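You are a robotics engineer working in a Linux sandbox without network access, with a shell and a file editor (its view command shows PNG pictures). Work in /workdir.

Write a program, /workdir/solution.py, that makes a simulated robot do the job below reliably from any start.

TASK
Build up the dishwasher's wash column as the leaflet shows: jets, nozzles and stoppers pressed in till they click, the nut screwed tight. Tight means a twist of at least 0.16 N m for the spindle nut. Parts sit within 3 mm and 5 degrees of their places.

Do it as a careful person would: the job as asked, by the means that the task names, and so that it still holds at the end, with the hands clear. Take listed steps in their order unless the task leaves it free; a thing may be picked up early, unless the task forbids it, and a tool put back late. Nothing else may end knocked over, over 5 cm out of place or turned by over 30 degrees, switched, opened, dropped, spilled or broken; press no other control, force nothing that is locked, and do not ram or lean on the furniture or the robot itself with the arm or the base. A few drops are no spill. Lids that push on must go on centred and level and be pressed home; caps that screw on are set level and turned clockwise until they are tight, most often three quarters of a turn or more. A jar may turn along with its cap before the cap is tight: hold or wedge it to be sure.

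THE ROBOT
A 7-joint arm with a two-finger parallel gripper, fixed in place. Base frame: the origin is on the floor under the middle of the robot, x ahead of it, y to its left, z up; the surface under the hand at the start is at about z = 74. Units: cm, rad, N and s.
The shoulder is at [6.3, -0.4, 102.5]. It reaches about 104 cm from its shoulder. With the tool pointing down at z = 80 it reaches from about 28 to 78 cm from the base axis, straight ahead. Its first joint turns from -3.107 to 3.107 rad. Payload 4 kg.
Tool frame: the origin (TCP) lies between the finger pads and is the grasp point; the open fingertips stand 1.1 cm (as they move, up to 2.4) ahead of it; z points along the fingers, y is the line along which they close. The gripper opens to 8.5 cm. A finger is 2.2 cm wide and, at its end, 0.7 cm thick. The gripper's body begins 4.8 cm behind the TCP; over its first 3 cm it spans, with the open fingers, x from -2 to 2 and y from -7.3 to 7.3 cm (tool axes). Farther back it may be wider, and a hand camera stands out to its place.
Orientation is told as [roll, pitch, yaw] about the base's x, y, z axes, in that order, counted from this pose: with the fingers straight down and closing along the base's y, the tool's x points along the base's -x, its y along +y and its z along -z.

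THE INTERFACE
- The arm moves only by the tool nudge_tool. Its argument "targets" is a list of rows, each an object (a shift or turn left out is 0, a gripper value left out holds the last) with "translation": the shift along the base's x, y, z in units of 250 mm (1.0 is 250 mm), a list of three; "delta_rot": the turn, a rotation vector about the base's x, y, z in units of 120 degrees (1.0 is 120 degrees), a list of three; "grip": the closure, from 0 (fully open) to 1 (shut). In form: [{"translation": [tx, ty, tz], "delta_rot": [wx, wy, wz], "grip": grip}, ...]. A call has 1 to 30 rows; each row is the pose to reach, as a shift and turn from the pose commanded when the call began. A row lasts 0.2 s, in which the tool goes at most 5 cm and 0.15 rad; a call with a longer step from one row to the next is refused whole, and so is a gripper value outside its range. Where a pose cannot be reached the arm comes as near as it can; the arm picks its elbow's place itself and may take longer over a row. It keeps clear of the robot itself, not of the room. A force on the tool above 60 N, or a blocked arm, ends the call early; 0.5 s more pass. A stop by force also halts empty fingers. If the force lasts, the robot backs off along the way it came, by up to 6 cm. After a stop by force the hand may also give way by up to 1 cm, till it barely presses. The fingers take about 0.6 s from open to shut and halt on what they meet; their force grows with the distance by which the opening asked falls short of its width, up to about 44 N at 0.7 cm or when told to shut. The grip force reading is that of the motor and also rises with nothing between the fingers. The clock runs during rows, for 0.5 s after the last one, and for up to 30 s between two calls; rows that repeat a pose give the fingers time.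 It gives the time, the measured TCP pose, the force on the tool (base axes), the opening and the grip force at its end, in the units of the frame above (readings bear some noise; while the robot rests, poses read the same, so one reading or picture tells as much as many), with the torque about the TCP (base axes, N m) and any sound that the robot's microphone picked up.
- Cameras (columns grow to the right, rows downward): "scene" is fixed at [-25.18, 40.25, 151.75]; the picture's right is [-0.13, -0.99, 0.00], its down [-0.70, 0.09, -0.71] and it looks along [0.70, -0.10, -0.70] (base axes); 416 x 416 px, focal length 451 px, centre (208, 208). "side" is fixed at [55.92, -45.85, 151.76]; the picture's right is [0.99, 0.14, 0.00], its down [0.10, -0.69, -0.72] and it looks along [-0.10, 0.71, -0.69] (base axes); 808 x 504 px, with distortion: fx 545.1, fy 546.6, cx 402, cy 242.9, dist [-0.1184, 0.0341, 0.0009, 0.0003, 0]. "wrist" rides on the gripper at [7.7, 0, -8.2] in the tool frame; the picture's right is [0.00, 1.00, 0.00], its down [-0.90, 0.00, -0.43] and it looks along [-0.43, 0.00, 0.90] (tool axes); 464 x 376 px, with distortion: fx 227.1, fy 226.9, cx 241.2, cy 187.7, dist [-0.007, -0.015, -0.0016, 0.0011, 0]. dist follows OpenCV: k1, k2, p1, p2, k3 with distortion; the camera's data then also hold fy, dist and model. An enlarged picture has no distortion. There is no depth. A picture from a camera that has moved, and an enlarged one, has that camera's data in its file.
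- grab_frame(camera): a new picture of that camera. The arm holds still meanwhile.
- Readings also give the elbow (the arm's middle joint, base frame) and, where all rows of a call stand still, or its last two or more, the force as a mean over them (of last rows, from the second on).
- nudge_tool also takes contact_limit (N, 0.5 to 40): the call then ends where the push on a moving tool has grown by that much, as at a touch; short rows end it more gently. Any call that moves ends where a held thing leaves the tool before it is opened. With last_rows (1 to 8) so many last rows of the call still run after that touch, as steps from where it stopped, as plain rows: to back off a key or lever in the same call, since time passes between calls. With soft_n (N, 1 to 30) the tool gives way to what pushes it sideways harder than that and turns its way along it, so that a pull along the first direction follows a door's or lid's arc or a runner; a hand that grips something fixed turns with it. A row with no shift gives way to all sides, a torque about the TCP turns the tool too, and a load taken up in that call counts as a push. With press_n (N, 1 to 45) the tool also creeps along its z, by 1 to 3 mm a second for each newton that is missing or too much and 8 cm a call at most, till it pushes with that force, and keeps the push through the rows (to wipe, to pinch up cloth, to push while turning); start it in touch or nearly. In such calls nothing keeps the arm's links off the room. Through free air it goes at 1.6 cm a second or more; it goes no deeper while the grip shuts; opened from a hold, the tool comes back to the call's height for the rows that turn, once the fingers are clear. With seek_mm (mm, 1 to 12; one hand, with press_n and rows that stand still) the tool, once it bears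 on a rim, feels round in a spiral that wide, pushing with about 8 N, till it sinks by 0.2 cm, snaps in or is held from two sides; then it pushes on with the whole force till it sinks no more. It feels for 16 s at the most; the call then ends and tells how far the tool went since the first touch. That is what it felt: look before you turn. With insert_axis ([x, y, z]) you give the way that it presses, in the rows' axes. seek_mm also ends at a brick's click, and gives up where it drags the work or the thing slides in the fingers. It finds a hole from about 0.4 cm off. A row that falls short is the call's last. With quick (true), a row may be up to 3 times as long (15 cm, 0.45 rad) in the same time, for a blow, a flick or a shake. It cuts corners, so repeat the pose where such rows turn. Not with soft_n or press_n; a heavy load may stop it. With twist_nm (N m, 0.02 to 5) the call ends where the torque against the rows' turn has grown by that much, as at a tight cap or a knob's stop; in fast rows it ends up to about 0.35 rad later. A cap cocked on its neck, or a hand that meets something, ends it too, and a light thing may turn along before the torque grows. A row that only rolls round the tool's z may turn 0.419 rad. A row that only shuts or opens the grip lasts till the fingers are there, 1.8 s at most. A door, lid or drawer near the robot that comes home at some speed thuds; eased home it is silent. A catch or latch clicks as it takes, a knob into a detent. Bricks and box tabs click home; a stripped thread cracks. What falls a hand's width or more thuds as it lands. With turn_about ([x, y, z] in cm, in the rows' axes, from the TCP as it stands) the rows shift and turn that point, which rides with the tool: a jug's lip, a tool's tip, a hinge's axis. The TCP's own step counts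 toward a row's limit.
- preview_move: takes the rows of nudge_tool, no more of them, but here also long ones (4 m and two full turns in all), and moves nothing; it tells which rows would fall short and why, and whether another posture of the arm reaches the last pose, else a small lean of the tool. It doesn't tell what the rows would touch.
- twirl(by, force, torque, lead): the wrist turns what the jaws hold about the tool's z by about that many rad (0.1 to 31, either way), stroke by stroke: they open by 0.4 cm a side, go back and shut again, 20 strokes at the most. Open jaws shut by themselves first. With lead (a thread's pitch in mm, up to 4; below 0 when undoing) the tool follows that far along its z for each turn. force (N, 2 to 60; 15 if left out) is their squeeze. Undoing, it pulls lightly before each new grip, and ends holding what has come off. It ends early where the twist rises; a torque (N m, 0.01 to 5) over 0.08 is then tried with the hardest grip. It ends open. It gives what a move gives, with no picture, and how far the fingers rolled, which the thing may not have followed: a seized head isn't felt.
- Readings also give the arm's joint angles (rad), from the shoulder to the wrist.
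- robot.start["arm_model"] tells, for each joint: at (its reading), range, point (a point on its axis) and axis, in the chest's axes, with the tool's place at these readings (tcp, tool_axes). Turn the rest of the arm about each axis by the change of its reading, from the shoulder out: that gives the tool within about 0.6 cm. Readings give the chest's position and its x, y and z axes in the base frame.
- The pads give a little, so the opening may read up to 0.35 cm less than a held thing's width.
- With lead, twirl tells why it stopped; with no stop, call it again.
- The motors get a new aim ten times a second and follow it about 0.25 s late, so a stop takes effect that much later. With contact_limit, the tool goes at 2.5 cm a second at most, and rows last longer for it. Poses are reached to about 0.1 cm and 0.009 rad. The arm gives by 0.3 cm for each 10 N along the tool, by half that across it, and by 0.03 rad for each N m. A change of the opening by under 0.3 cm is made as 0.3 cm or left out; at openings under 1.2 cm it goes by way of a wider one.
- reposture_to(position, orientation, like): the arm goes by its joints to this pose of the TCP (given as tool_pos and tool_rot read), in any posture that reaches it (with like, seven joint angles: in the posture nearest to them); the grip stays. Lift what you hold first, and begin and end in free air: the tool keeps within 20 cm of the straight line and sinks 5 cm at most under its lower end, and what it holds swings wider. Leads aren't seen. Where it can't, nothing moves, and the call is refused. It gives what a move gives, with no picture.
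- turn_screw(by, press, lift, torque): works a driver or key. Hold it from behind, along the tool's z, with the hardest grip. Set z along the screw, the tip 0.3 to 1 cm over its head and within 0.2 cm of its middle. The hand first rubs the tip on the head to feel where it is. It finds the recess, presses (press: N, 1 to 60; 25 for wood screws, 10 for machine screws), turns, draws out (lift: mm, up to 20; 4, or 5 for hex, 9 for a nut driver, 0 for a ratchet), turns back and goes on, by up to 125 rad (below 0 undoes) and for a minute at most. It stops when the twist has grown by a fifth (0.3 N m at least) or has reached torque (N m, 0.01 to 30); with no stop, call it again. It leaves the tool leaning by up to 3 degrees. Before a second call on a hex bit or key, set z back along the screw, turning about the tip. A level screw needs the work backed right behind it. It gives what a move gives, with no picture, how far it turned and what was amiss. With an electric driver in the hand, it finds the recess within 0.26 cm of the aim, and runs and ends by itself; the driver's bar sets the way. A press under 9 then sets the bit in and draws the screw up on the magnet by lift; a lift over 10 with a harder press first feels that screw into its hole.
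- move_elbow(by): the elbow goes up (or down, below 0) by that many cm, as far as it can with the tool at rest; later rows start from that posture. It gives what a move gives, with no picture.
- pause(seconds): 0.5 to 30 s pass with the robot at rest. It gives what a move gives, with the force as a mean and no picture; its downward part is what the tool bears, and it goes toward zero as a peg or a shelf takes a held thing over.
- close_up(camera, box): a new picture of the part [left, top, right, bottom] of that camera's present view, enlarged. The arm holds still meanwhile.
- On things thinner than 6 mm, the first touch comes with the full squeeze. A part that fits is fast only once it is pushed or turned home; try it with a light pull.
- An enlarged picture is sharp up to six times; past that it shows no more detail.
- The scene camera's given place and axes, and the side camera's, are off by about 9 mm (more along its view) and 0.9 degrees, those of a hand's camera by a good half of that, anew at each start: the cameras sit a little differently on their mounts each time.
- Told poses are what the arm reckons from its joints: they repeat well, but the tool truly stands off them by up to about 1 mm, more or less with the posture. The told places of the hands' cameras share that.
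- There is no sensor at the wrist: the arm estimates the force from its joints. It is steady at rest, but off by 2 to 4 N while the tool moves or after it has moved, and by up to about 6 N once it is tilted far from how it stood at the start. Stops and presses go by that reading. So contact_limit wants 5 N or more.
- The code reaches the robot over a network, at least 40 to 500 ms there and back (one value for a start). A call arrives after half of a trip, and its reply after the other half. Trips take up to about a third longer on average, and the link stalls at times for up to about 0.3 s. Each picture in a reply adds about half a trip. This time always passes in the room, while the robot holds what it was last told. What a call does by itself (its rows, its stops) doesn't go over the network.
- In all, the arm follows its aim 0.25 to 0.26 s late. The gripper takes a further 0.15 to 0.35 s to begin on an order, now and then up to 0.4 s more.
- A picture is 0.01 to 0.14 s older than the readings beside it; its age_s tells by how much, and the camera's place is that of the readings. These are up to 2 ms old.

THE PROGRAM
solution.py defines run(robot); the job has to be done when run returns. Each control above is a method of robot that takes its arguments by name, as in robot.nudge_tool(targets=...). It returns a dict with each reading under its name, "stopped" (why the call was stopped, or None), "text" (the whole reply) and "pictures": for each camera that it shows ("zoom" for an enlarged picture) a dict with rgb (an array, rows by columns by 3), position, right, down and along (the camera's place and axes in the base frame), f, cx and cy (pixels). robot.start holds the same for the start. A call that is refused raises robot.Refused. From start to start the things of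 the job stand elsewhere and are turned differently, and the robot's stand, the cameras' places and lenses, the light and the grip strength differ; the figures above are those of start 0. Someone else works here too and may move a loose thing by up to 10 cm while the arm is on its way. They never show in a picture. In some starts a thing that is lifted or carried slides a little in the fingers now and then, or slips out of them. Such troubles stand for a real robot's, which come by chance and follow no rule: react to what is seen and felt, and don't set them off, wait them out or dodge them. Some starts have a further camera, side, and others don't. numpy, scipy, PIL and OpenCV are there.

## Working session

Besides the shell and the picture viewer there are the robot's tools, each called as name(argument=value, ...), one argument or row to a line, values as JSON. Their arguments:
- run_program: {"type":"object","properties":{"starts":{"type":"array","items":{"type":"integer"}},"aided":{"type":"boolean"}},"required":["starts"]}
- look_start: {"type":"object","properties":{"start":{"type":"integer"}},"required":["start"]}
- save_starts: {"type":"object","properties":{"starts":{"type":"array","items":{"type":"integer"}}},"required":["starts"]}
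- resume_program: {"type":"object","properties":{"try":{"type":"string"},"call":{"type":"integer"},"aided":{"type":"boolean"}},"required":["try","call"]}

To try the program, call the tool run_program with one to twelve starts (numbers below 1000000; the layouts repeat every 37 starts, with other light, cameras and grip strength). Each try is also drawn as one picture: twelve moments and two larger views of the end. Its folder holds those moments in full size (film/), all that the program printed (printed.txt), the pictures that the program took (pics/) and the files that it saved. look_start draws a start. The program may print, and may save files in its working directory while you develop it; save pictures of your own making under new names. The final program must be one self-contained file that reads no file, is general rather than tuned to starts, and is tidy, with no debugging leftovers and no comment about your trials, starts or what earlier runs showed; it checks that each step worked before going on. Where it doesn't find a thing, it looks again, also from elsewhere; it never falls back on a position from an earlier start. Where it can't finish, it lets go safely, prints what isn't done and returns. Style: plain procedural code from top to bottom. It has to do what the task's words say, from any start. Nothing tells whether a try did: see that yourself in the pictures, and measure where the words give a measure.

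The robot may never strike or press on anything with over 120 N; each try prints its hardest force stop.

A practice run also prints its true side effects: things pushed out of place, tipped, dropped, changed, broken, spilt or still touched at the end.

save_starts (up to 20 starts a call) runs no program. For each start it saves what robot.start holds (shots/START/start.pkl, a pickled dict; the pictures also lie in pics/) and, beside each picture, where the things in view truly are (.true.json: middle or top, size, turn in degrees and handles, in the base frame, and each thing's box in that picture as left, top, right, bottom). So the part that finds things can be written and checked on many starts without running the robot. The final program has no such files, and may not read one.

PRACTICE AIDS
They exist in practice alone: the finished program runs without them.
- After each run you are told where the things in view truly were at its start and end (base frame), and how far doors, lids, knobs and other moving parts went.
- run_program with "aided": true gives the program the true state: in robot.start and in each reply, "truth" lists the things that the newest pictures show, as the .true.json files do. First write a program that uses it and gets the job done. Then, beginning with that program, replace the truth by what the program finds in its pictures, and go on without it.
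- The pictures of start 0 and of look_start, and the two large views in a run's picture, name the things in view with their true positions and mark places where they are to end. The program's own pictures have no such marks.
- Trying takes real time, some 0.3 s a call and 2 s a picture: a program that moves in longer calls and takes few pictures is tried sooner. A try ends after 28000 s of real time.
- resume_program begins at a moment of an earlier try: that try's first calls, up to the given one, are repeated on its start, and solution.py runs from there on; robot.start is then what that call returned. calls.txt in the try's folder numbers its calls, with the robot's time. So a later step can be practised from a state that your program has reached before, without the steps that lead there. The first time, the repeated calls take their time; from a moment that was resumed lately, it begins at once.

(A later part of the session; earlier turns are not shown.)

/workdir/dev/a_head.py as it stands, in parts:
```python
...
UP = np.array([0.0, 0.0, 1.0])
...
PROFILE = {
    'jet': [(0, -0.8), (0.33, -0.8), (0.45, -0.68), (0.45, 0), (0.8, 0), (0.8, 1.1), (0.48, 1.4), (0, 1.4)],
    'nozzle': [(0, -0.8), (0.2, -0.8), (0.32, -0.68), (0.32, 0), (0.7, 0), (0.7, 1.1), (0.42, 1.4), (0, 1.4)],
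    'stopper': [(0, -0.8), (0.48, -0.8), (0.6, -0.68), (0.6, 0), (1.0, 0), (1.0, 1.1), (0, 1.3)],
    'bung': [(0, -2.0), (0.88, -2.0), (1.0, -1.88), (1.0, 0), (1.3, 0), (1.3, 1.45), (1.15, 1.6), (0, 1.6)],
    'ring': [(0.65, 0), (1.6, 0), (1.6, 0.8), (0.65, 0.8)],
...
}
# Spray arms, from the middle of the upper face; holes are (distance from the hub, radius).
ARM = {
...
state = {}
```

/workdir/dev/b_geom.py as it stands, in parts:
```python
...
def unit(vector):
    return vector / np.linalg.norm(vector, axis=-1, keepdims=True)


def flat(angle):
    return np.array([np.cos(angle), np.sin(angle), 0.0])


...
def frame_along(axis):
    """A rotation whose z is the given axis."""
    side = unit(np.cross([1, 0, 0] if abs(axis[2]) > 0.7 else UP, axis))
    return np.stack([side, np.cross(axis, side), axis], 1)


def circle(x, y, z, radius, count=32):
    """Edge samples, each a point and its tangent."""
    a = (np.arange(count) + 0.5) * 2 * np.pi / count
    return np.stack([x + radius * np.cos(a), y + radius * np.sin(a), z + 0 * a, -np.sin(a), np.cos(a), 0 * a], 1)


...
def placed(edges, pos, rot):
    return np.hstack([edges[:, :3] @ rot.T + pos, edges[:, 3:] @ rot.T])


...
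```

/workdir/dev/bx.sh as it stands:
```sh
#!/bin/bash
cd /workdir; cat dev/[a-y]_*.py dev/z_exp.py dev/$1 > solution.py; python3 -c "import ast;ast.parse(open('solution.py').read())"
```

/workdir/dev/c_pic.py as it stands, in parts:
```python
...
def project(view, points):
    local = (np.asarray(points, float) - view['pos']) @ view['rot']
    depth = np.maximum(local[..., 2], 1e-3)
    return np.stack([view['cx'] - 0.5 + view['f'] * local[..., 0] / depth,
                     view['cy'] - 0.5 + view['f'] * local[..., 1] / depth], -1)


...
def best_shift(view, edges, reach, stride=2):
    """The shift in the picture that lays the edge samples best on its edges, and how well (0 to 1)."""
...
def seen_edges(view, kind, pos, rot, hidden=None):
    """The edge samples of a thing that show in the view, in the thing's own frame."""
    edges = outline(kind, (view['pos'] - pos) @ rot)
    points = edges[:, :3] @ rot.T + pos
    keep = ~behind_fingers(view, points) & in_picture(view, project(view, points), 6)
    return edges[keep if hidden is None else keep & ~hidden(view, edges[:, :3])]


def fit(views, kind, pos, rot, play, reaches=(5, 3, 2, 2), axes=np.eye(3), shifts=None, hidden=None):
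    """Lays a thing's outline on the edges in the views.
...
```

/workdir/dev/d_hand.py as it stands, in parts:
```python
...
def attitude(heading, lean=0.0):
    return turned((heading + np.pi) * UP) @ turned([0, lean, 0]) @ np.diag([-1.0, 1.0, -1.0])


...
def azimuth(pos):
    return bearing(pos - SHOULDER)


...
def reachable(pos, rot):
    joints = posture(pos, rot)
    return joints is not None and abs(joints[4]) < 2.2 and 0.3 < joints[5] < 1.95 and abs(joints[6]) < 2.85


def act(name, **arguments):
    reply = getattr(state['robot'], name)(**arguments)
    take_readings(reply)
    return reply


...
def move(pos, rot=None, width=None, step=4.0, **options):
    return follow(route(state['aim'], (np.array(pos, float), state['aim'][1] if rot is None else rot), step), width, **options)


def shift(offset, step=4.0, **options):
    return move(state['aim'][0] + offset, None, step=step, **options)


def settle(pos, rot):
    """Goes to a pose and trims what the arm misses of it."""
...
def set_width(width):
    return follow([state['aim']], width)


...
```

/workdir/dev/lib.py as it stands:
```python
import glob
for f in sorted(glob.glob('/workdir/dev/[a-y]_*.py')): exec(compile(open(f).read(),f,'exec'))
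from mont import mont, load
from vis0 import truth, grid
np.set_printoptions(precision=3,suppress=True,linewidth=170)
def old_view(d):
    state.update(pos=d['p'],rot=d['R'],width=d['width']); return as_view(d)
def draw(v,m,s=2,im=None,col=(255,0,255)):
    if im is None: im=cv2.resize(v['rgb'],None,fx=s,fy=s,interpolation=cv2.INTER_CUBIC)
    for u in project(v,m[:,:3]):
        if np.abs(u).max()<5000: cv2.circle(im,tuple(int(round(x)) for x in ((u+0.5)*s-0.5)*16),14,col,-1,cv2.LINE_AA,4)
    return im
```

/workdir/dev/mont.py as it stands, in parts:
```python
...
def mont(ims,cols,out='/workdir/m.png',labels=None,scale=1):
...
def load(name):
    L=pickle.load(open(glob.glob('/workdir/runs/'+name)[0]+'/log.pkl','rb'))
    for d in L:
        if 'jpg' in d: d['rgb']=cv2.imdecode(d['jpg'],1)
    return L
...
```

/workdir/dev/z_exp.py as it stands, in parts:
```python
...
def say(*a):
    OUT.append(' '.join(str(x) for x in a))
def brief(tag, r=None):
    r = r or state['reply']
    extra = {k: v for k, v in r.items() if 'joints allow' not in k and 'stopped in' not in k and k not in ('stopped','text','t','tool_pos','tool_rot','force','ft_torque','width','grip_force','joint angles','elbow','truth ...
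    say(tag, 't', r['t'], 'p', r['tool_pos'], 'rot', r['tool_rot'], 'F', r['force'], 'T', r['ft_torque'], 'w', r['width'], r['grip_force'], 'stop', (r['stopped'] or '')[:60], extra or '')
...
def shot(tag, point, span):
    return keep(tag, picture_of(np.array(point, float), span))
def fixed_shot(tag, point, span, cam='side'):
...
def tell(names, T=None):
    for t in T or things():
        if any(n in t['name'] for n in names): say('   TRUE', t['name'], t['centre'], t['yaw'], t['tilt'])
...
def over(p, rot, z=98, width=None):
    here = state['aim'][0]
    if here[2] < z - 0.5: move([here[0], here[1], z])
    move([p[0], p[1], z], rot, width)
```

View /workdir/m.png

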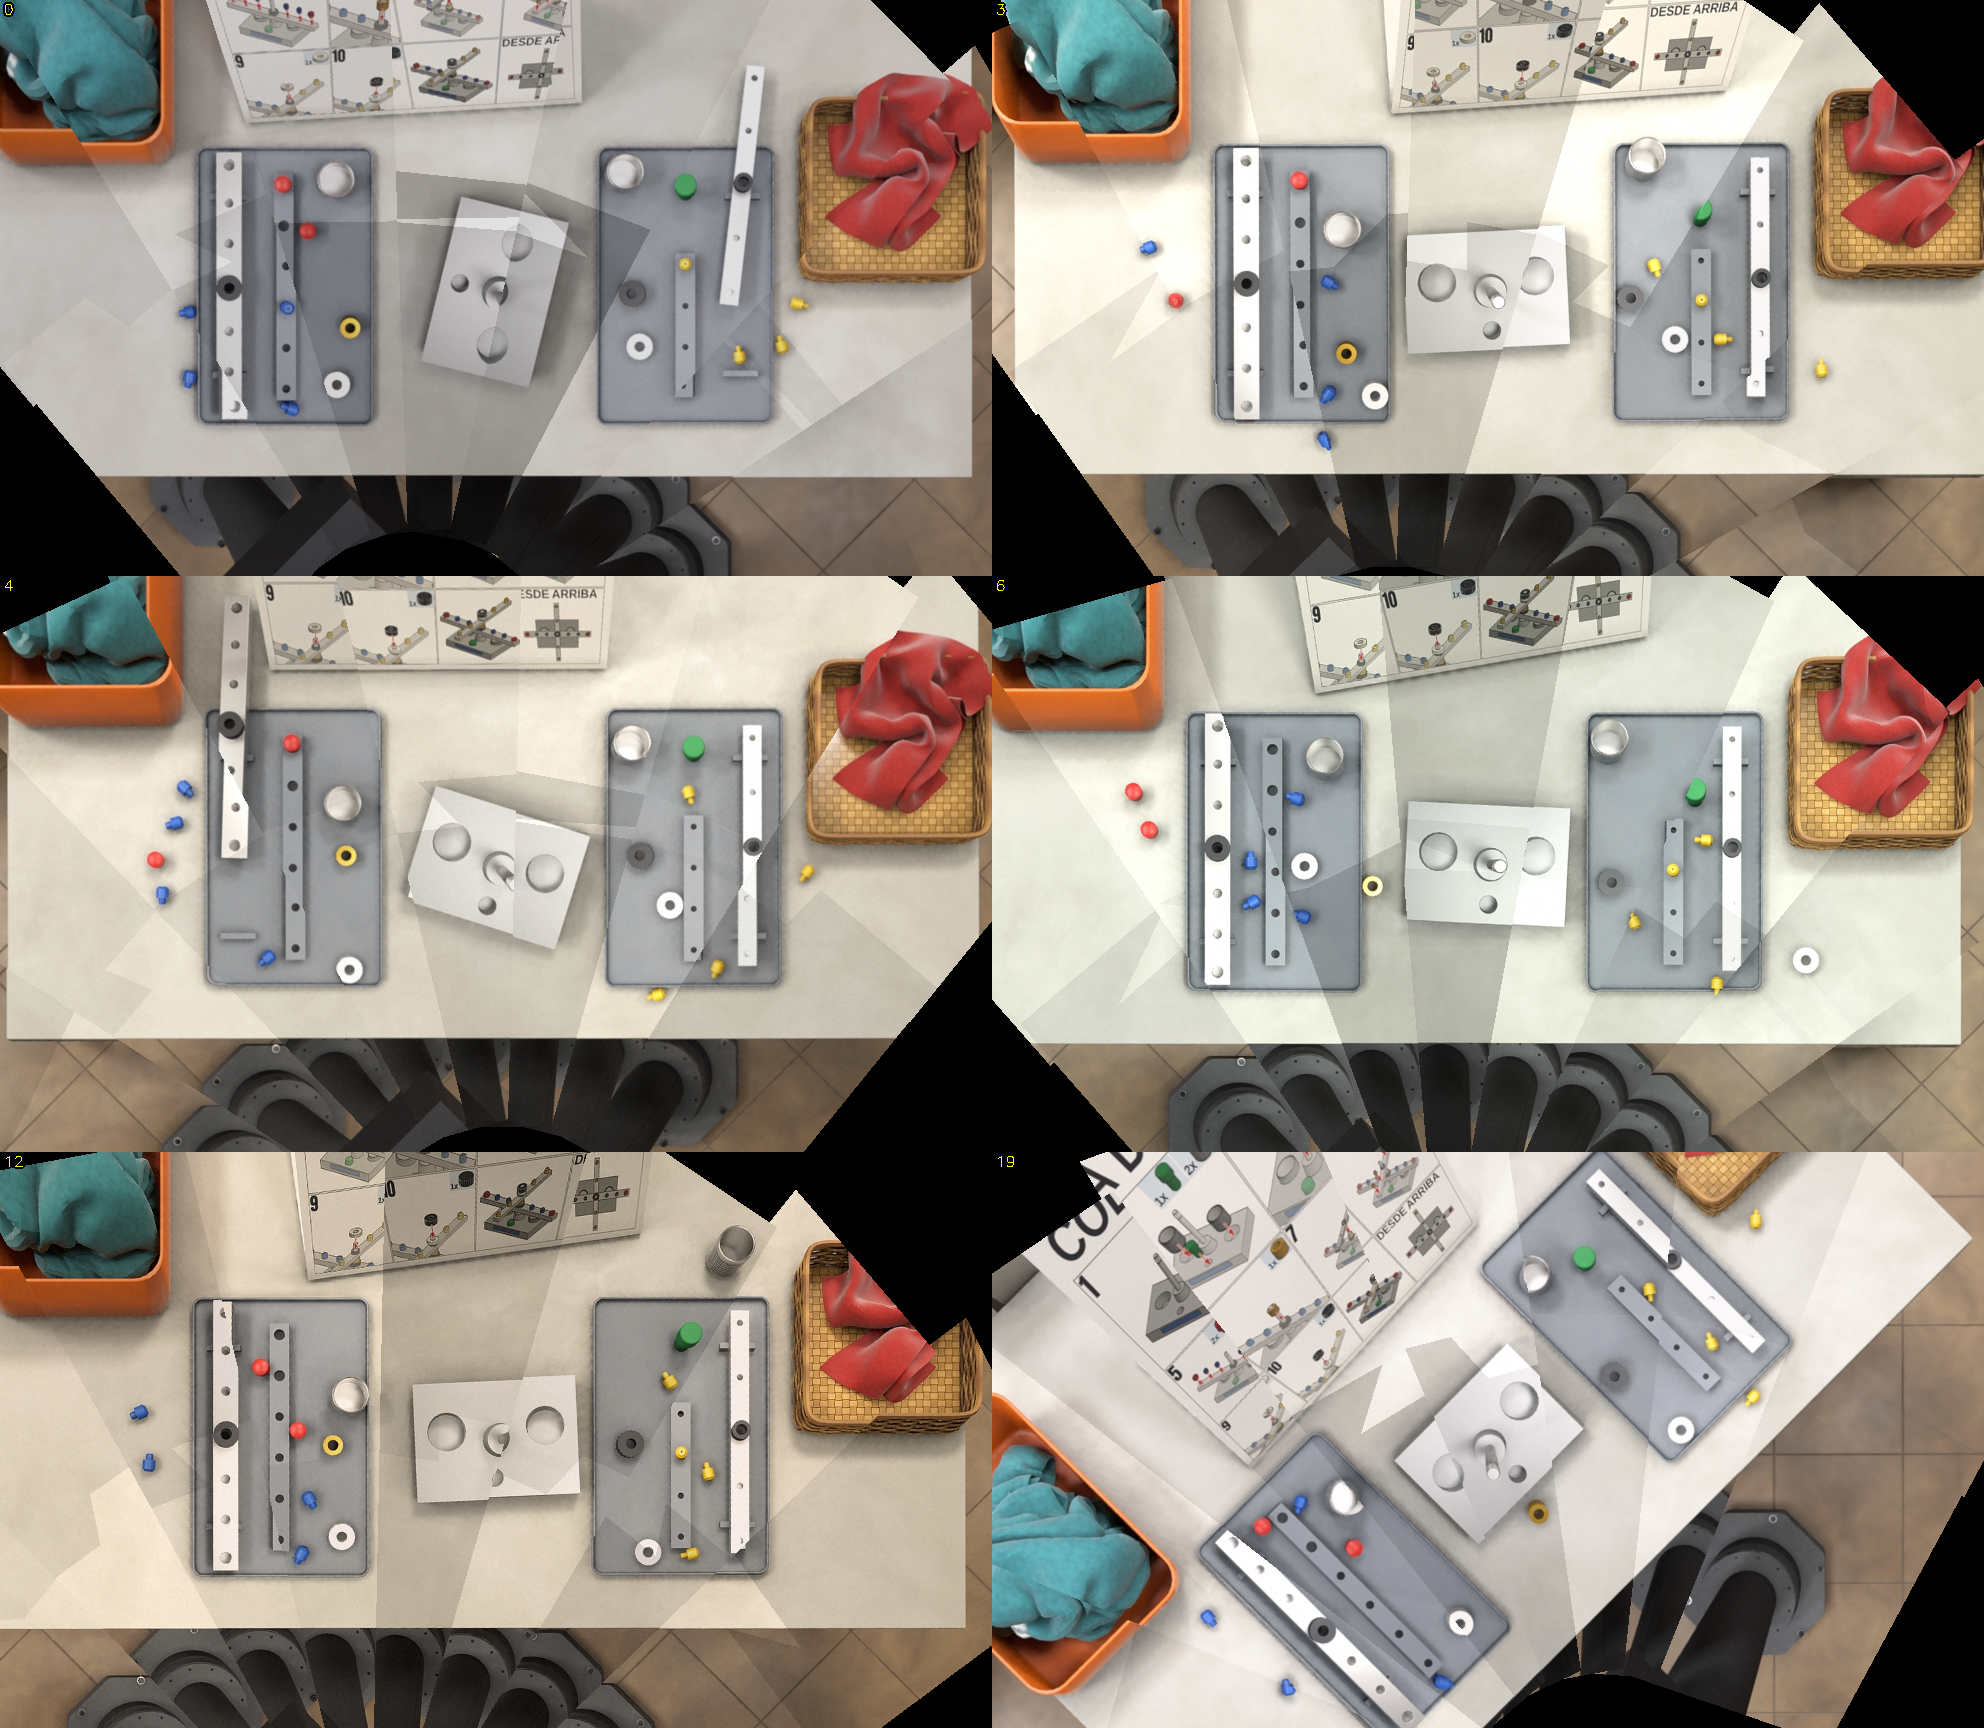

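```bash
cd /workdir; cat > dev/f_look.py <<'EOF'


# ---------------------------------------------------------------- telling how a part lies

def colour_mask(rgb, kind):
    """How much each pixel has of a part's colour, from 0 to 1."""
    r, g, b = np.moveaxis(rgb.astype(np.float32), -1, 0)
    share = {'jet': lambda: (b - np.maximum(r, 0.75 * g + 0.25 * r)) / (b + 20) - 0.22,
             'stopper': lambda: (r - g - 1.5 * np.abs(g - b)) / (r + 20) - 0.27,
             'bung': lambda: (g - np.maximum(r, 1.15 * b)) / (g + 20) - 0.14,
             'nozzle': lambda: (np.minimum(r, 1.15 * g) - b - np.maximum(r - 1.5 * g, 0)) / (r + 20) - 0.36}['nozzle' if kind == 'bush' else kind]()
    return np.clip(share * 8 + 0.5, 0, 1)


def middle_of(kind):
    return (PROFILE[kind][0][1] + max(z for _, z in PROFILE[kind])) / 2


def centre_of(thing):
    return thing['pos'] + (middle_of(thing['kind']) * thing['rot'][:, 2] if thing['kind'] in PROFILE else 0)


def silhouette_shift(view, kind, pos, rot, reach, stride=4):
    """The shift in the picture that lays a coloured part's silhouette best on its colour, and how well (0 to 1)."""
    if ('colour', kind) not in view:
        mask = cv2.resize(colour_mask(view['smooth'], kind), None, fx=1 / stride, fy=1 / stride, interpolation=cv2.INTER_AREA)
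        view['colour', kind] = cv2.copyMakeBorder(mask, *[200] * 4, cv2.BORDER_CONSTANT)
    rims = [(project(view, circle(0, 0, z, r, 16)[:, :3] @ rot.T + pos) + 0.5) / stride - 0.5 for r, z in PROFILE[kind]]
    low, high = np.floor(np.min(rims, (0, 1))).astype(int) - 6, np.ceil(np.max(rims, (0, 1))).astype(int) + 7
    shape = np.zeros((high - low)[::-1], np.uint8)
    for pair in zip(rims, rims[1:]):
        cv2.fillConvexPoly(shape, cv2.convexHull(np.int32((np.vstack(pair) - low) * 16)), 1, shift=4)
    border, count = cv2.dilate(shape, np.ones((11, 11), np.uint8)) - shape, min(int(reach / stride), 80)
    patch = view['colour', kind][max(low[1] + 200 - count, 0):high[1] + 200 + count, max(low[0] + 200 - count, 0):high[0] + 200 + count]
    if patch.shape != (shape.shape[0] + 2 * count, shape.shape[1] + 2 * count):
        return np.zeros(2), 0.0
    inner, outer = (cv2.matchTemplate(patch, part.astype(np.float32), cv2.TM_CCORR) for part in (shape, border))
    overlap = inner / (shape.sum() + np.maximum(outer, 0))
    y, x = np.unravel_index(overlap.argmax(), overlap.shape)
    return stride * np.array([x - count, y - count]), overlap.max()


def match(view, kind, pos, rot, reach):
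    """The shift in the picture, of up to reach cm, at which a thing is best seen, and how well."""
    reach = reach * view['f'] / np.linalg.norm(pos - view['pos'])
    if kind in COLOURED:
        return silhouette_shift(view, kind, pos, rot, reach)
    edges = seen_edges(view, kind, pos, rot)
    return best_shift(view, placed(edges, pos, rot), reach) if len(edges) > 8 else (np.zeros(2), 0.0)


def identify(views, kind, centre, reach):
    """Tries the ways that a turned part may rest near the centre. Returns the thing and its outline's share."""
    ways = [UP] + ([] if kind in TWO_SIDED else [-UP]) + [flat(a) for a in np.arange(0, np.pi * (1 if kind in TWO_SIDED else 2), np.pi / 12)]
    slanted = [unit(flat(a) + side * UP) for a in np.arange(0, 2 * np.pi, np.pi / 6) for side in (-0.45, 0.45, -2, 2)]
    best = (None, 0.0)
    for axes in (ways, slanted):
        trials = []
        for axis in axes:
            pos, rot = centre - middle_of(kind) * axis, frame_along(axis)
            shifts, scores = zip(*[match(view, kind, pos, rot, reach) for view in views])
            trials.append((np.mean(scores), shifts, pos, rot))
        for _, shifts, pos, rot in sorted(trials, key=lambda trial: -trial[0])[:3]:
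            pos, rot, share = fit(views, kind, pos, rot, [reach] * 3 + [0.2] * 3, (7, 5, 3, 2, 2), shifts=shifts)
            if share > best[1]:
                best = (dict(kind=kind, pos=pos, rot=rot), share)
        if best[1] > 0.55:
            break
    return best
EOF
python3 - <<'EOF'
s=open('/workdir/dev/a_head.py').read()
s=s.replace("# Spray arms,","COLOURED, TWO_SIDED = ('jet', 'nozzle', 'stopper', 'bung'), ('ring', 'bush', 'nut')\n# Spray arms,")
s=s.replace("'bung': [(0, -2.0), (0.88, -2.0), (1.0, -1.88), (1.0, 0), (1.3, 0), (1.3, 1.45), (1.15, 1.6), (0, 1.6)]","'bung': [(0, -2.2), (0.88, -2.2), (1.0, -2.08), (1.0, 0), (1.3, 0), (1.3, 1.25), (1.15, 1.4), (0, 1.4)]")
open('/workdir/dev/a_head.py','w').write(s)
EOF
cat > dev/t1.py <<'EOF'
from lib import *
import time
L=load('003_start0'); state['camera error']=np.load('/workdir/dev/err0.npy')[:6]
ims=[]
for i,kind,c in ((13,'jet',[27.6,44.6,75.7]),(15,'jet',[19.1,35.5,75.2]),(17,'stopper',[36.3,49.1,75.4]),(19,'ring',[25.4,33.2,74.8]),(21,'bush',[31.7,37.2,75.2]),(23,'cup',[43.0,50.9,76.1]),(25,'nozzle',[63.4,0,75.1]),(27,'bung',[72.8,19.1,76.2])):
    vs=[old_view(L[i]),old_view(L[i+1])]
    t0=time.time(); t,share=identify(vs,kind,np.array(c)+[0.3,-0.3,0.2],1.0)
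    print(kind,centre_of(t)-c,t['rot'][:,2],round(share,2),round(time.time()-t0,2), vs[0]['f']/np.linalg.norm(vs[0]['pos']-c))
    for v in vs: ims.append(draw(v,placed(seen_edges(v,kind,t['pos'],t['rot']),t['pos'],t['rot']),1))
mont(ims,4)
EOF
cd dev; python3 t1.py
```

```text
jet [-0.075  0.1    0.112] [ 0.022 -0.029  0.999] 0.64 0.18 83.60453235413729
jet [-0.02   0.105  0.05 ] [ 0.451 -0.892 -0.006] 0.75 0.18 81.00020272787863
stopper [0.043 0.133 0.073] [-0.021 -0.031  0.999] 0.63 0.16 81.53791463188739
ring [0.024 0.166 0.087] [-0.006  0.001  1.   ] 0.87 0.14 78.56430941052548
bush [-0.039  0.137  0.066] [-0.008  0.004  1.   ] 0.81 0.16 81.15135818356408
cup [-0.051  0.159  0.109] [ 0.004 -0.004  1.   ] 0.75 0.28 56.765494605340656
nozzle [0.038 0.137 0.196] [-0.605 -0.796 -0.008] 0.59 0.18 80.37354504806622
bung [0.052 0.176 0.199] [-0.029 -0.013  0.999] 0.56 0.19 48.997190421702214
```

View /workdir/m.png

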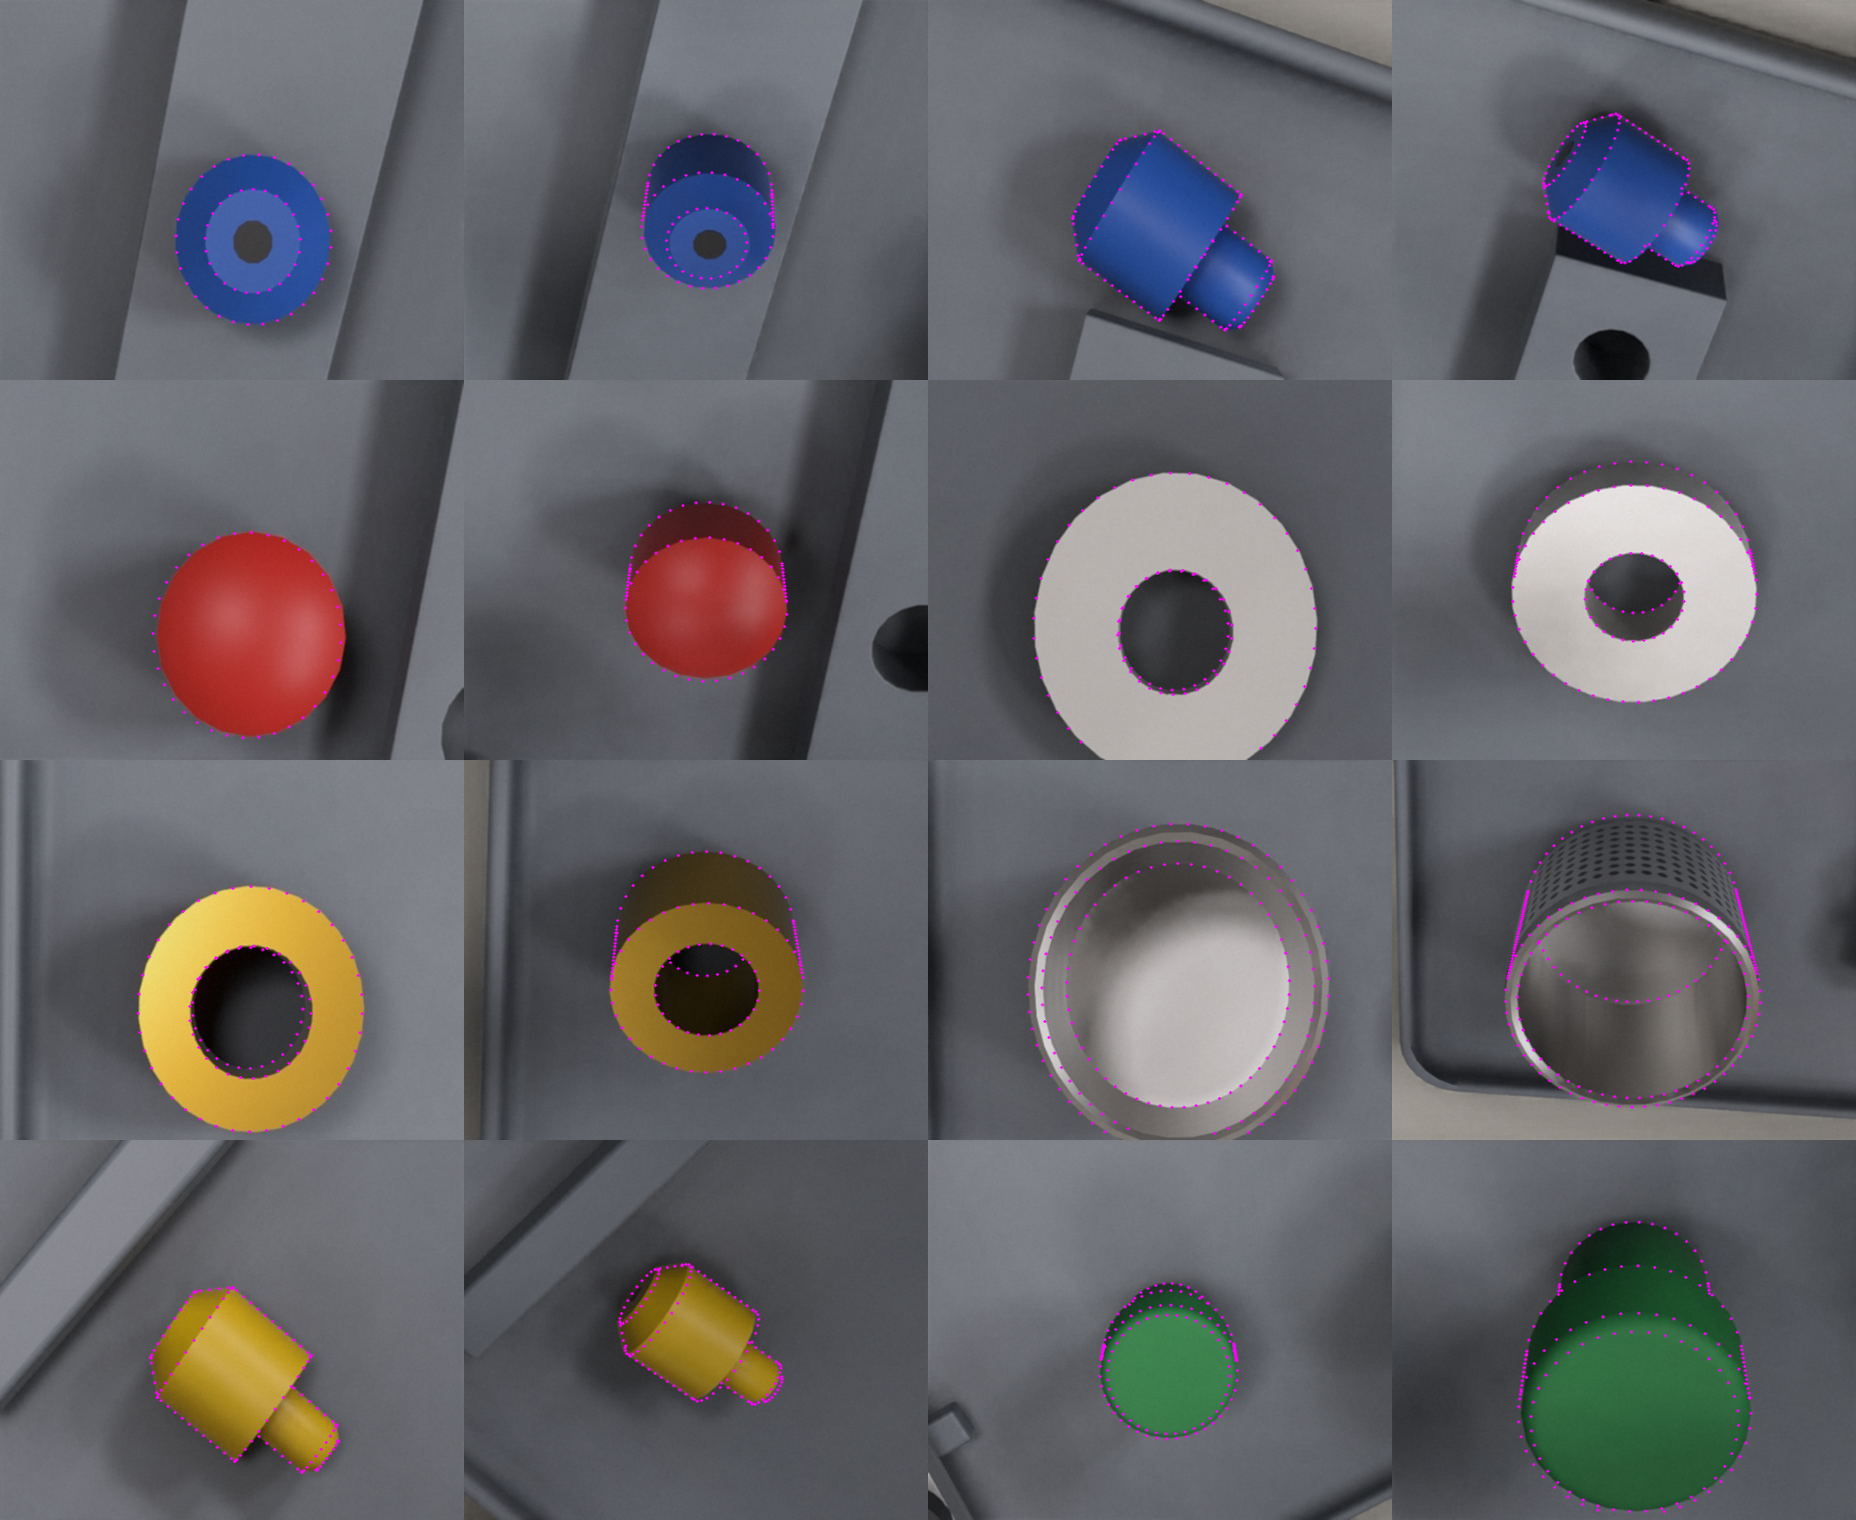

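```bash
cd /workdir; tail -2 runs/007_start0/calls.txt; head -2 runs/007_start0/calls.txt; cat > dev/p4.py <<'EOF'
def look2(kind, c, tag):
    c = np.array(c, float); R = attitude(azimuth(c) - np.pi / 2); vs = []
    for k in (1.0, -0.6):
        p = np.r_[c[:2], 90] - k * 7.7 * R[:, 0]
        over(p, R, 92); move(p); vs.append(shot(tag, c, 7))
    t, share = identify(vs, kind, c, 1.5)
    say(tag, centre_of(t), t['rot'][:, 2], share)
    return t
def experiment(robot):
    state['camera error'] = np.array([-0.085, -0.07, -0.963, 0.003, 0.004, -0.006])
    cpos, cyaw = np.array([47.8, 27.43, 77.0]), np.radians(-148.8)
    def side(p): return attitude(azimuth(np.array(p)) - np.pi / 2)
    U, V = flat(np.pi / 4), flat(3 * np.pi / 4); A, B = np.array([29.5, 46.07, 74]), np.array([64.8, 10.75, 74])
    R = attitude(-np.pi / 4)
    for tag, p in (('rim', A - 10.8 * V - 2 * U), ('rack', A - 5 * U), ('support', A + 7 * V - 11 * U), ('floor', A + 4.5 * V + 3 * U), ('table', A + 16 * V)):
        over(p, R, 92, width=0); move(p + 4.3 * UP); shift(-2.2 * UP, step=0.1, contact_limit=5); say(tag, state['pos'][2] - 2.4, state['reply']['force'])
    set_width(8.5)
    for c in (A, B):
        for u in (-9, 9):
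            for d in (-8, 8):
                p = c + u * U + d * V + 28 * UP - 7.7 * R[:, 0]
                if not reachable(p, R): continue
                move(p, R); shot('tray', c + u * U, 28)
    def onto(kind, b, zg, w, R, R2, bottom):
        over(b, R, width=w + 2); settle(np.r_[b[:2], zg], R); brief('grip ' + kind, set_width(0)); z0 = state['pos'][2] - bottom
        shift(6 * UP); over(cpos, R2); settle(np.r_[cpos[:2], 89 + z0], R2); shot(kind + ' over', cpos + 11.3 * UP, 8)
        brief('insert', shift(-2.0 * UP, step=0.2, contact_limit=6)); brief('down', shift(-5 * UP, step=0.4, contact_limit=6)); say('  bottom', state['pos'][2] - z0)
        return z0
    R2 = attitude(cyaw + np.pi)
    b = np.array([31.7, 37.2, 75.2]); onto('bush', b, 77.2, 2.4, side(b), R2, 74.4); set_width(4); shift(10 * UP)
    b = np.array([78.0, 14.7, 76.2]); onto('rinse', b, 77.8, 2.3, attitude(np.radians(38)), attitude(cyaw + np.pi / 2), 75.2); set_width(4); shift(10 * UP)
    tell(['bush', 'arm'])
    b = np.array([55.4, 9.6, 74.8]); onto('ring', b, 76.85, 3.2, side(b), attitude(cyaw + np.pi / 2), 74.4); set_width(5); shift(8 * UP)
    tell(['ring', 'rinse arm'])
    t = look2('nut', [59.4, 15.05, 75.2], 'nut'); b = centre_of(t) - [0, 0.14, 0]
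    R = side(b); over(b, R, width=5); settle(np.r_[b[:2], 77.0], R); brief('grip nut', set_width(0)); z0 = state['pos'][2] - 74.4
    R2 = attitude(cyaw + np.pi / 2)
    shift(6 * UP); over(cpos, R2); settle(np.r_[cpos[:2], 89 + z0], R2); shot('nut over', cpos + 11.3 * UP, 8)
    brief('insert', shift(-3.0 * UP, step=0.15, contact_limit=5)); say('  bottom', state['pos'][2] - z0); fixed_shot('nut on', cpos + 11 * UP, 10)
    for k in range(4):
        r = act('twirl', by=6.3, force=25, torque=0.25, lead=1.5); brief('twirl'); say(r['text'].split('joint angles')[0][:0], [l for l in r['text'].split('\n') if ':' not in l[:16] ])
        fixed_shot('nut %d' % k, cpos + 11 * UP, 10); tell(['wash arm', 'rinse arm', 'ring'])
        if r['stopped']: break
    set_width(5); shift(6 * UP); shot('done', cpos + 11 * UP, 8)
EOF
dev/bx.sh p4.py
```

```text
281 389.2 s grab_frame
282 390.6 s nudge_tool
1 0.1 s grab_frame
2 0.4 s grab_frame
```

resume_program(
  try="007_start0",
  call=282,
  aided=true,
)

```text
start 0: the program ran to its end; ended at 702 s after 123 calls; force stops 1, the hardest at 63 N; side effects: none; picture: runs/008_start0/film.png
truly, at the start (base frame, cm): wash column middle [47.8, 27.4, 81.1], turned -149.0 degrees; filter cup middle [43.0, 50.9, 76.1], turned -135.0 degrees; filter cup middle [68.7, 26.2, 76.1], turned 156.0 degrees; drain bung middle [72.8, 19.1, 76.2], turned -45.0 degrees; slip ring middle [25.4, 33.2, 74.8], turned -45.0 degrees; slip ring middle [55.4, 9.6, 74.8], turned 82.0 degrees; spacer bush middle [31.7, 37.2, 75.2], turned 13.0 degrees; wash arm middle [24.4, 51.3, 76.5], turned 45.0 degrees; rinse arm middle [78.0, 14.7, 76.2], turned -142.0 degrees; wash jet middle [12.6, 46.7, 74.8], turned 125.0 degrees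; wash jet middle [19.1, 35.5, 75.2], turned 27.0 degrees; wash jet middle [27.6, 44.6, 75.7], turned -45.0 degrees; wash jet middle [18.4, 52.6, 74.8], turned -125.0 degrees; arm stopper middle [36.3, 49.1, 75.4], turned 53.0 degrees; arm stopper middle [38.2, 55.2, 75.6], turned -45.0 degrees; rinse nozzle middle [63.4, 0.0, 75.1], turned 143.0 degrees
truly, at the end (base frame, cm): wash column middle [47.8, 27.4, 81.1], turned -149.0 degrees; filter cup middle [43.1, 23.0, 76.5], turned -69.0 degrees; filter cup middle [53.7, 29.5, 76.5], turned -107.0 degrees; drain bung middle [45.4, 31.4, 76.6], turned -33.0 degrees; slip ring middle [47.8, 27.5, 79.4], turned 19.0 degrees; slip ring middle [47.8, 27.4, 86.4], turned 117.0 degrees; spacer bush middle [47.8, 27.4, 83.2], turned 81.0 degrees; wash arm middle [47.8, 27.5, 81.1], turned 31.0 degrees; rinse arm middle [47.8, 27.4, 85.0], turned 148.0 degrees; wash jet middle [12.6, 46.7, 74.8], turned 125.0 degrees; wash jet middle [19.1, 35.5, 75.2], turned 27.0 degrees; wash jet middle [52.2, 30.2, 81.8], turned -78.0 degrees; wash jet middle [18.3, 52.6, 74.8], turned -124.0 degrees; arm stopper middle [35.4, 19.9, 81.7], turned 27.0 degrees; arm stopper middle [60.1, 35.0, 81.7], turned -72.0 degrees; rinse nozzle middle [63.4, 0.0, 75.1], turned 143.0 degrees
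```

```bash
cd /workdir; d=$(ls -t runs | head -1); cat runs/$d/out.txt; python3 dev/mont.py $d "over,nut,done" 5 0.6
```

```text
rim 75.0 [0.2, -1.0, 1.1]
rack 75.39 [1.5, 0.6, 0.6]
support 75.21 [0.3, -1.1, 0.5]
floor 74.41 [2.0, 0.7, 0.7]
table 74.00999999999999 [2.0, -1.0, 1.5]
grip bush t 465.2 p [31.66, 37.18, 77.16] rot [0.0, 0.002, 2.542] F [1.5, -0.6, 0.6] T [0.05, 0.11, -0.02] w 2.38 43.9 stop  {'mean force': [1.36, -0.56, 0.37]}
insert t 475.1 p [47.78, 27.44, 89.73] rot [0.0, 0.0, -2.597] F [1.4, -0.9, -0.8] T [0.15, 0.0, -0.05] w 2.38 44.1 stop  
down t 478.6 p [47.81, 27.44, 85.15] rot [0.0, 0.0, -2.597] F [-0.1, -0.1, 0.9] T [0.04, -0.05, 0.01] w 2.38 43.7 stop stopped in row 13: the force on the tool changed by as much  
  bottom 82.39000000000001
grip rinse t 492.6 p [77.93, 14.66, 77.77] rot [0.007, 0.003, -2.482] F [1.8, -0.3, -0.4] T [-0.02, 0.17, 0.08] w 2.18 44.1 stop  {'mean force': [1.55, -0.47, -0.25]}
insert t 504.9 p [47.77, 27.47, 89.56] rot [0.0, -0.002, 2.121] F [1.5, 1.2, 0.0] T [-0.08, 0.07, 0.04] w 2.18 43.5 stop  
down t 506.8 p [47.74, 27.49, 88.25] rot [-0.004, -0.003, 2.122] F [0.3, 0.9, 1.3] T [-0.08, -0.04, -0.04] w 2.18 43.6 stop stopped in row 6: the force on the tool changed by as much a 
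  bottom 85.68
   TRUE spacer bush [47.8, 27.4, 83.2] 79.0 0
   TRUE wash arm [47.8, 27.4, 81.1] 31.0 0
   TRUE rinse arm [47.8, 27.4, 85.0] 122.0 0
   TRUE arm stopper [35.4, 20.0, 81.7] 26.0 0
   TRUE arm stopper [60.3, 34.9, 81.7] -72.0 0
grip ring t 516.5 p [55.47, 9.52, 76.89] rot [0.002, 0.0, 1.756] F [0.6, -0.5, 1.2] T [0.06, -0.05, 0.02] w 3.2 44.1 stop  {'mean force': [0.48, -0.17, 1.02]}
insert t 528.1 p [47.81, 27.38, 89.44] rot [0.0, 0.003, 2.115] F [0.8, -1.2, 1.0] T [0.16, 0.02, -0.02] w 3.2 44.0 stop  
down t 529.9 p [47.84, 27.45, 88.41] rot [0.0, 0.003, 2.115] F [0.4, -0.7, 0.8] T [0.08, -0.09, 0.06] w 3.2 43.7 stop stopped in row 5: the force on the tool changed by as much a 
  bottom 85.92
   TRUE slip ring [47.8, 27.4, 79.4] 19.0 0
   TRUE slip ring [47.8, 27.4, 86.4] 102.0 0
   TRUE rinse arm [47.8, 27.4, 85.0] 122.0 0
nut [59.46 15.13 74.79] [ 0.01 -0.04  1.  ] 0.32404003
grip nut t 548.4 p [59.51, 15.01, 76.95] rot [0.001, 0.0, 1.84] F [0.4, -0.6, 1.1] T [0.04, -0.1, -0.02] w 3.12 44.0 stop  {'mean force': [0.58, -0.66, 1.23], 'stops so far': '1, the hardest at 63 N'}
insert t 559.5 p [47.77, 27.5, 90.47] rot [0.0, 0.003, 2.112] F [0.8, 0.2, 1.0] T [-0.05, 0.01, 0.13] w 3.08 43.2 stop stopped in row 10: the force on the tool changed by as much  {'stops so far': '1, the hardest at 63 N'}
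  bottom 87.92
twirl t 593.3 p [47.83, 27.46, 90.28] rot [0.009, 0.005, 2.096] F [-0.4, -0.1, 0.2] T [-0.03, -0.1, 0.02] w 4.64 0.1 stop  {'mean force': [-0.24, -0.14, -0.05], 'stops so far': '1, the hardest at 63 N', 'fingers rolled': 6.301, 'strokes': 4}
 []
   TRUE slip ring [47.8, 27.5, 79.4] 19.0 0
   TRUE slip ring [47.8, 27.4, 86.4] 117.0 0
   TRUE wash arm [47.8, 27.5, 81.1] 31.0 0
   TRUE rinse arm [47.8, 27.4, 85.0] 148.0 0
twirl t 627.8 p [47.78, 27.53, 90.06] rot [0.021, 0.007, 2.087] F [1.2, -0.3, -0.6] T [-0.09, 0.07, 0.0] w 4.56 0.0 stop  {'mean force': [0.92, -0.32, -0.52], 'stops so far': '1, the hardest at 63 N', 'fingers rolled': 6.301, 'strokes': 4}
 []
   TRUE slip ring [47.8, 27.5, 79.4] 19.0 0
   TRUE slip ring [47.8, 27.4, 86.4] 117.0 0
   TRUE wash arm [47.8, 27.5, 81.1] 31.0 0
   TRUE rinse arm [47.8, 27.4, 85.0] 148.0 0
twirl t 663.3 p [47.84, 27.46, 89.91] rot [0.019, 0.009, 2.072] F [1.3, 0.1, -0.4] T [-0.1, 0.08, 0.04] w 4.56 0.0 stop  {'mean force': [1.17, -0.28, -0.54], 'stops so far': '1, the hardest at 63 N', 'fingers rolled': 6.301, 'strokes': 4}
 []
   TRUE slip ring [47.8, 27.5, 79.4] 19.0 0
   TRUE slip ring [47.8, 27.4, 86.4] 117.0 0
   TRUE wash arm [47.8, 27.5, 81.1] 31.0 0
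   TRUE rinse arm [47.8, 27.4, 85.0] 148.0 0
twirl t 698.6 p [47.8, 27.53, 89.81] rot [0.014, 0.007, 2.054] F [0.3, -0.5, -0.6] T [-0.05, -0.07, 0.13] w 4.56 0.0 stop  {'mean force': [0.25, -0.65, -0.24], 'stops so far': '1, the hardest at 63 N', 'fingers rolled': 6.301, 'strokes': 4}
 []
   TRUE slip ring [47.8, 27.5, 79.4] 19.0 0
   TRUE slip ring [47.8, 27.4, 86.4] 117.0 0
   TRUE wash arm [47.8, 27.5, 81.1] 31.0 0
   TRUE rinse arm [47.8, 27.4, 85.0] 148.0 0
```

View /workdir/m.png

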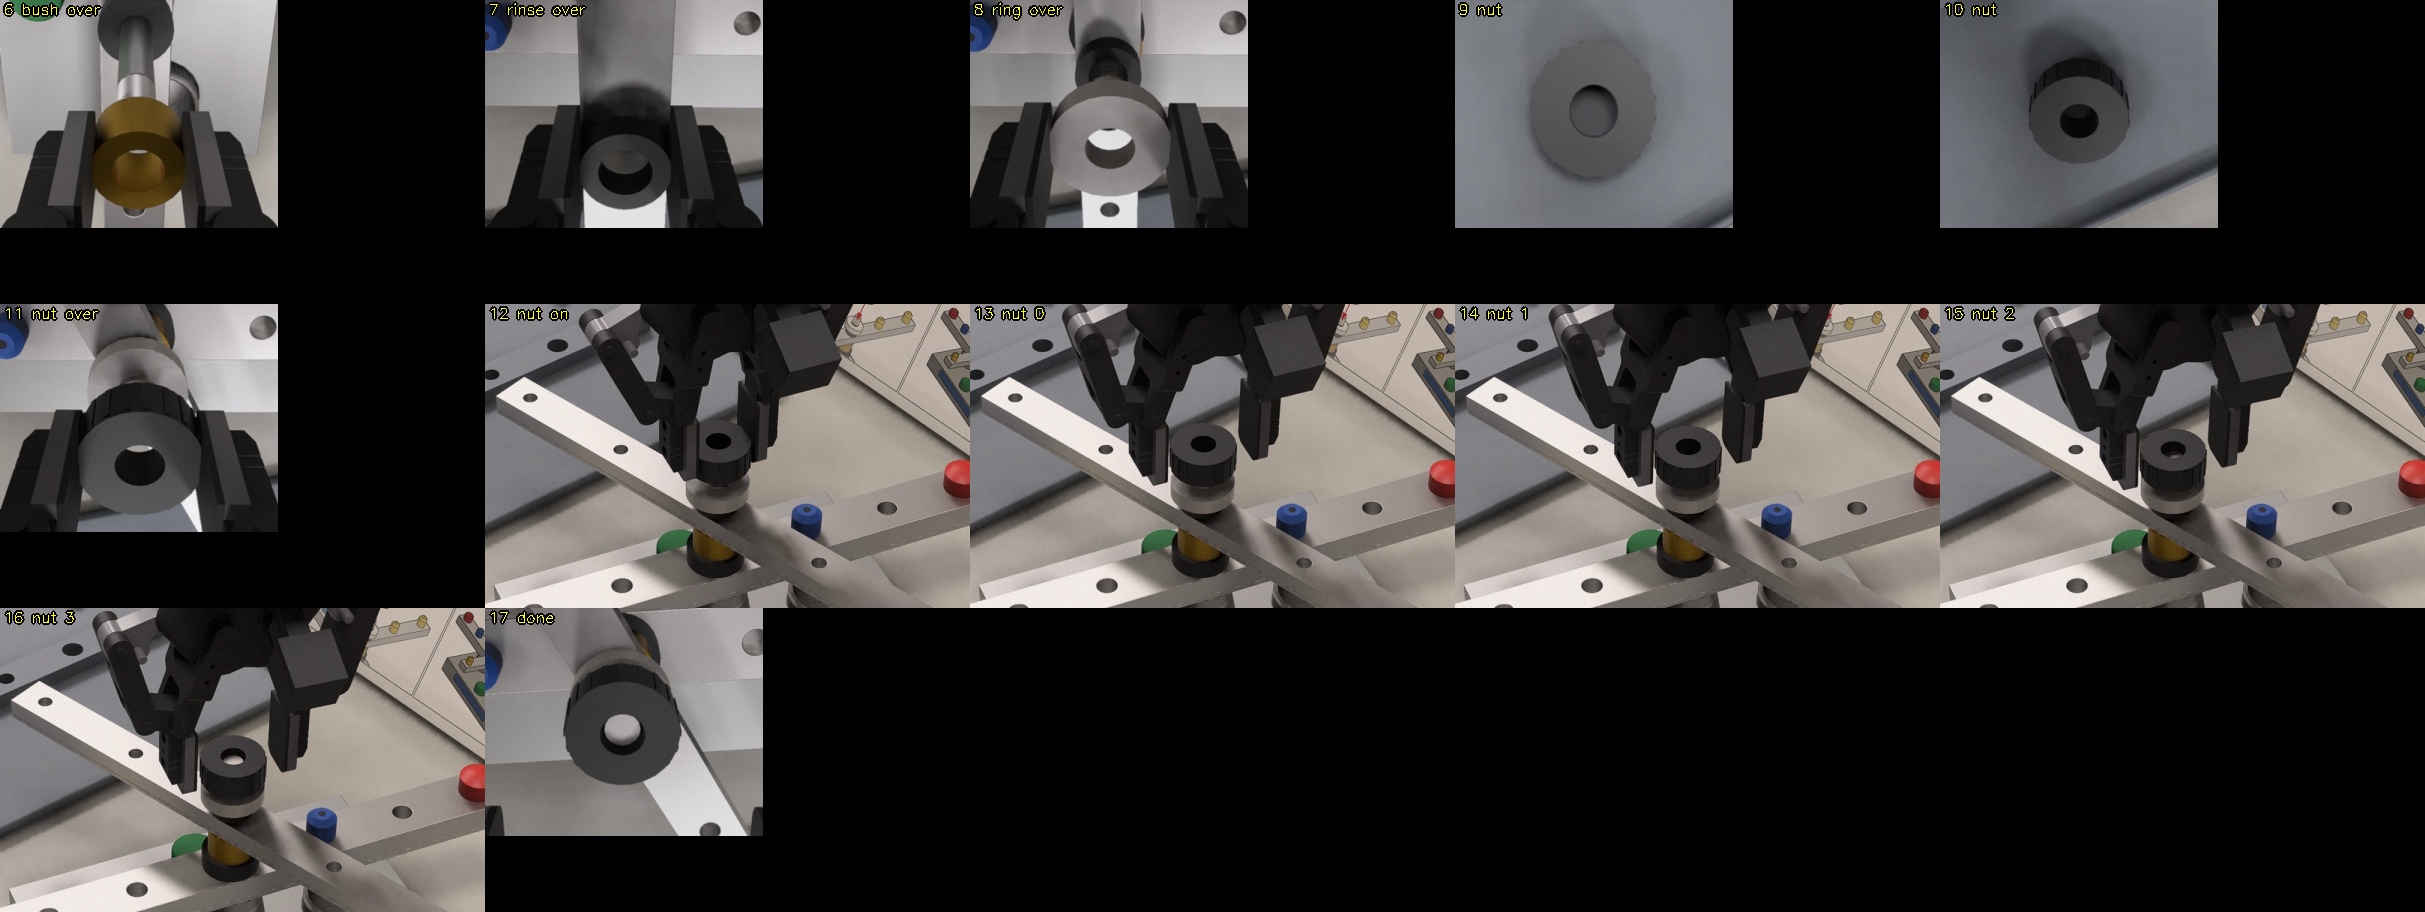

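```bash
cd /workdir; tail -6 runs/008_start0/calls.txt; cat > dev/p5.py <<'EOF'
def experiment(robot):
    state['camera error'] = np.array([-0.085, -0.07, -0.963, 0.003, 0.004, -0.006])
    cpos, cyaw = np.array([47.8, 27.43, 77.0]), np.radians(-148.8)
    R = attitude(cyaw + np.pi / 2)
    def height():
        move(np.r_[cpos[:2], 94], R); v = shot('nut', cpos + 11 * UP, 7)
        best = max((fit([v], 'nut', np.r_[cpos[:2], z], np.eye(3), [0.1, 0.1, 0.3, .01, .01, .01]) for z in np.arange(86.5, 88, 0.1)), key=lambda f: f[2])
        say('nut at', best[0], best[2]); settle(np.r_[cpos[:2], 89.6], R)
    height()
    for torque in (0.25, 0.25, 0.25, 0.25, 0.5, 1.0):
        r = act('twirl', by=6.3, force=25, torque=torque, lead=1.5); brief('twirl %.2f' % torque); say([l for l in r['text'].split('\n') if l.split(':')[0] not in ('t', 'tool_pos', 'tool_rot', 'force', 'mean force', 'ft_torque', 'width', 'grip_force', 'joint angles', 'elbow', 'chest position', 'chest axes')], r['stopped'])
        tell(['wash arm', 'rinse arm', 'ring']); height()
EOF
dev/bx.sh p5.py; python3 dev/mont.py 008_start0 tray 3 1.3
```

```text
400 698.6 s twirl
401 698.8 s close_up
402 699.1 s grab_frame
403 700.4 s nudge_tool
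404 701.5 s nudge_tool
405 701.7 s close_up
```

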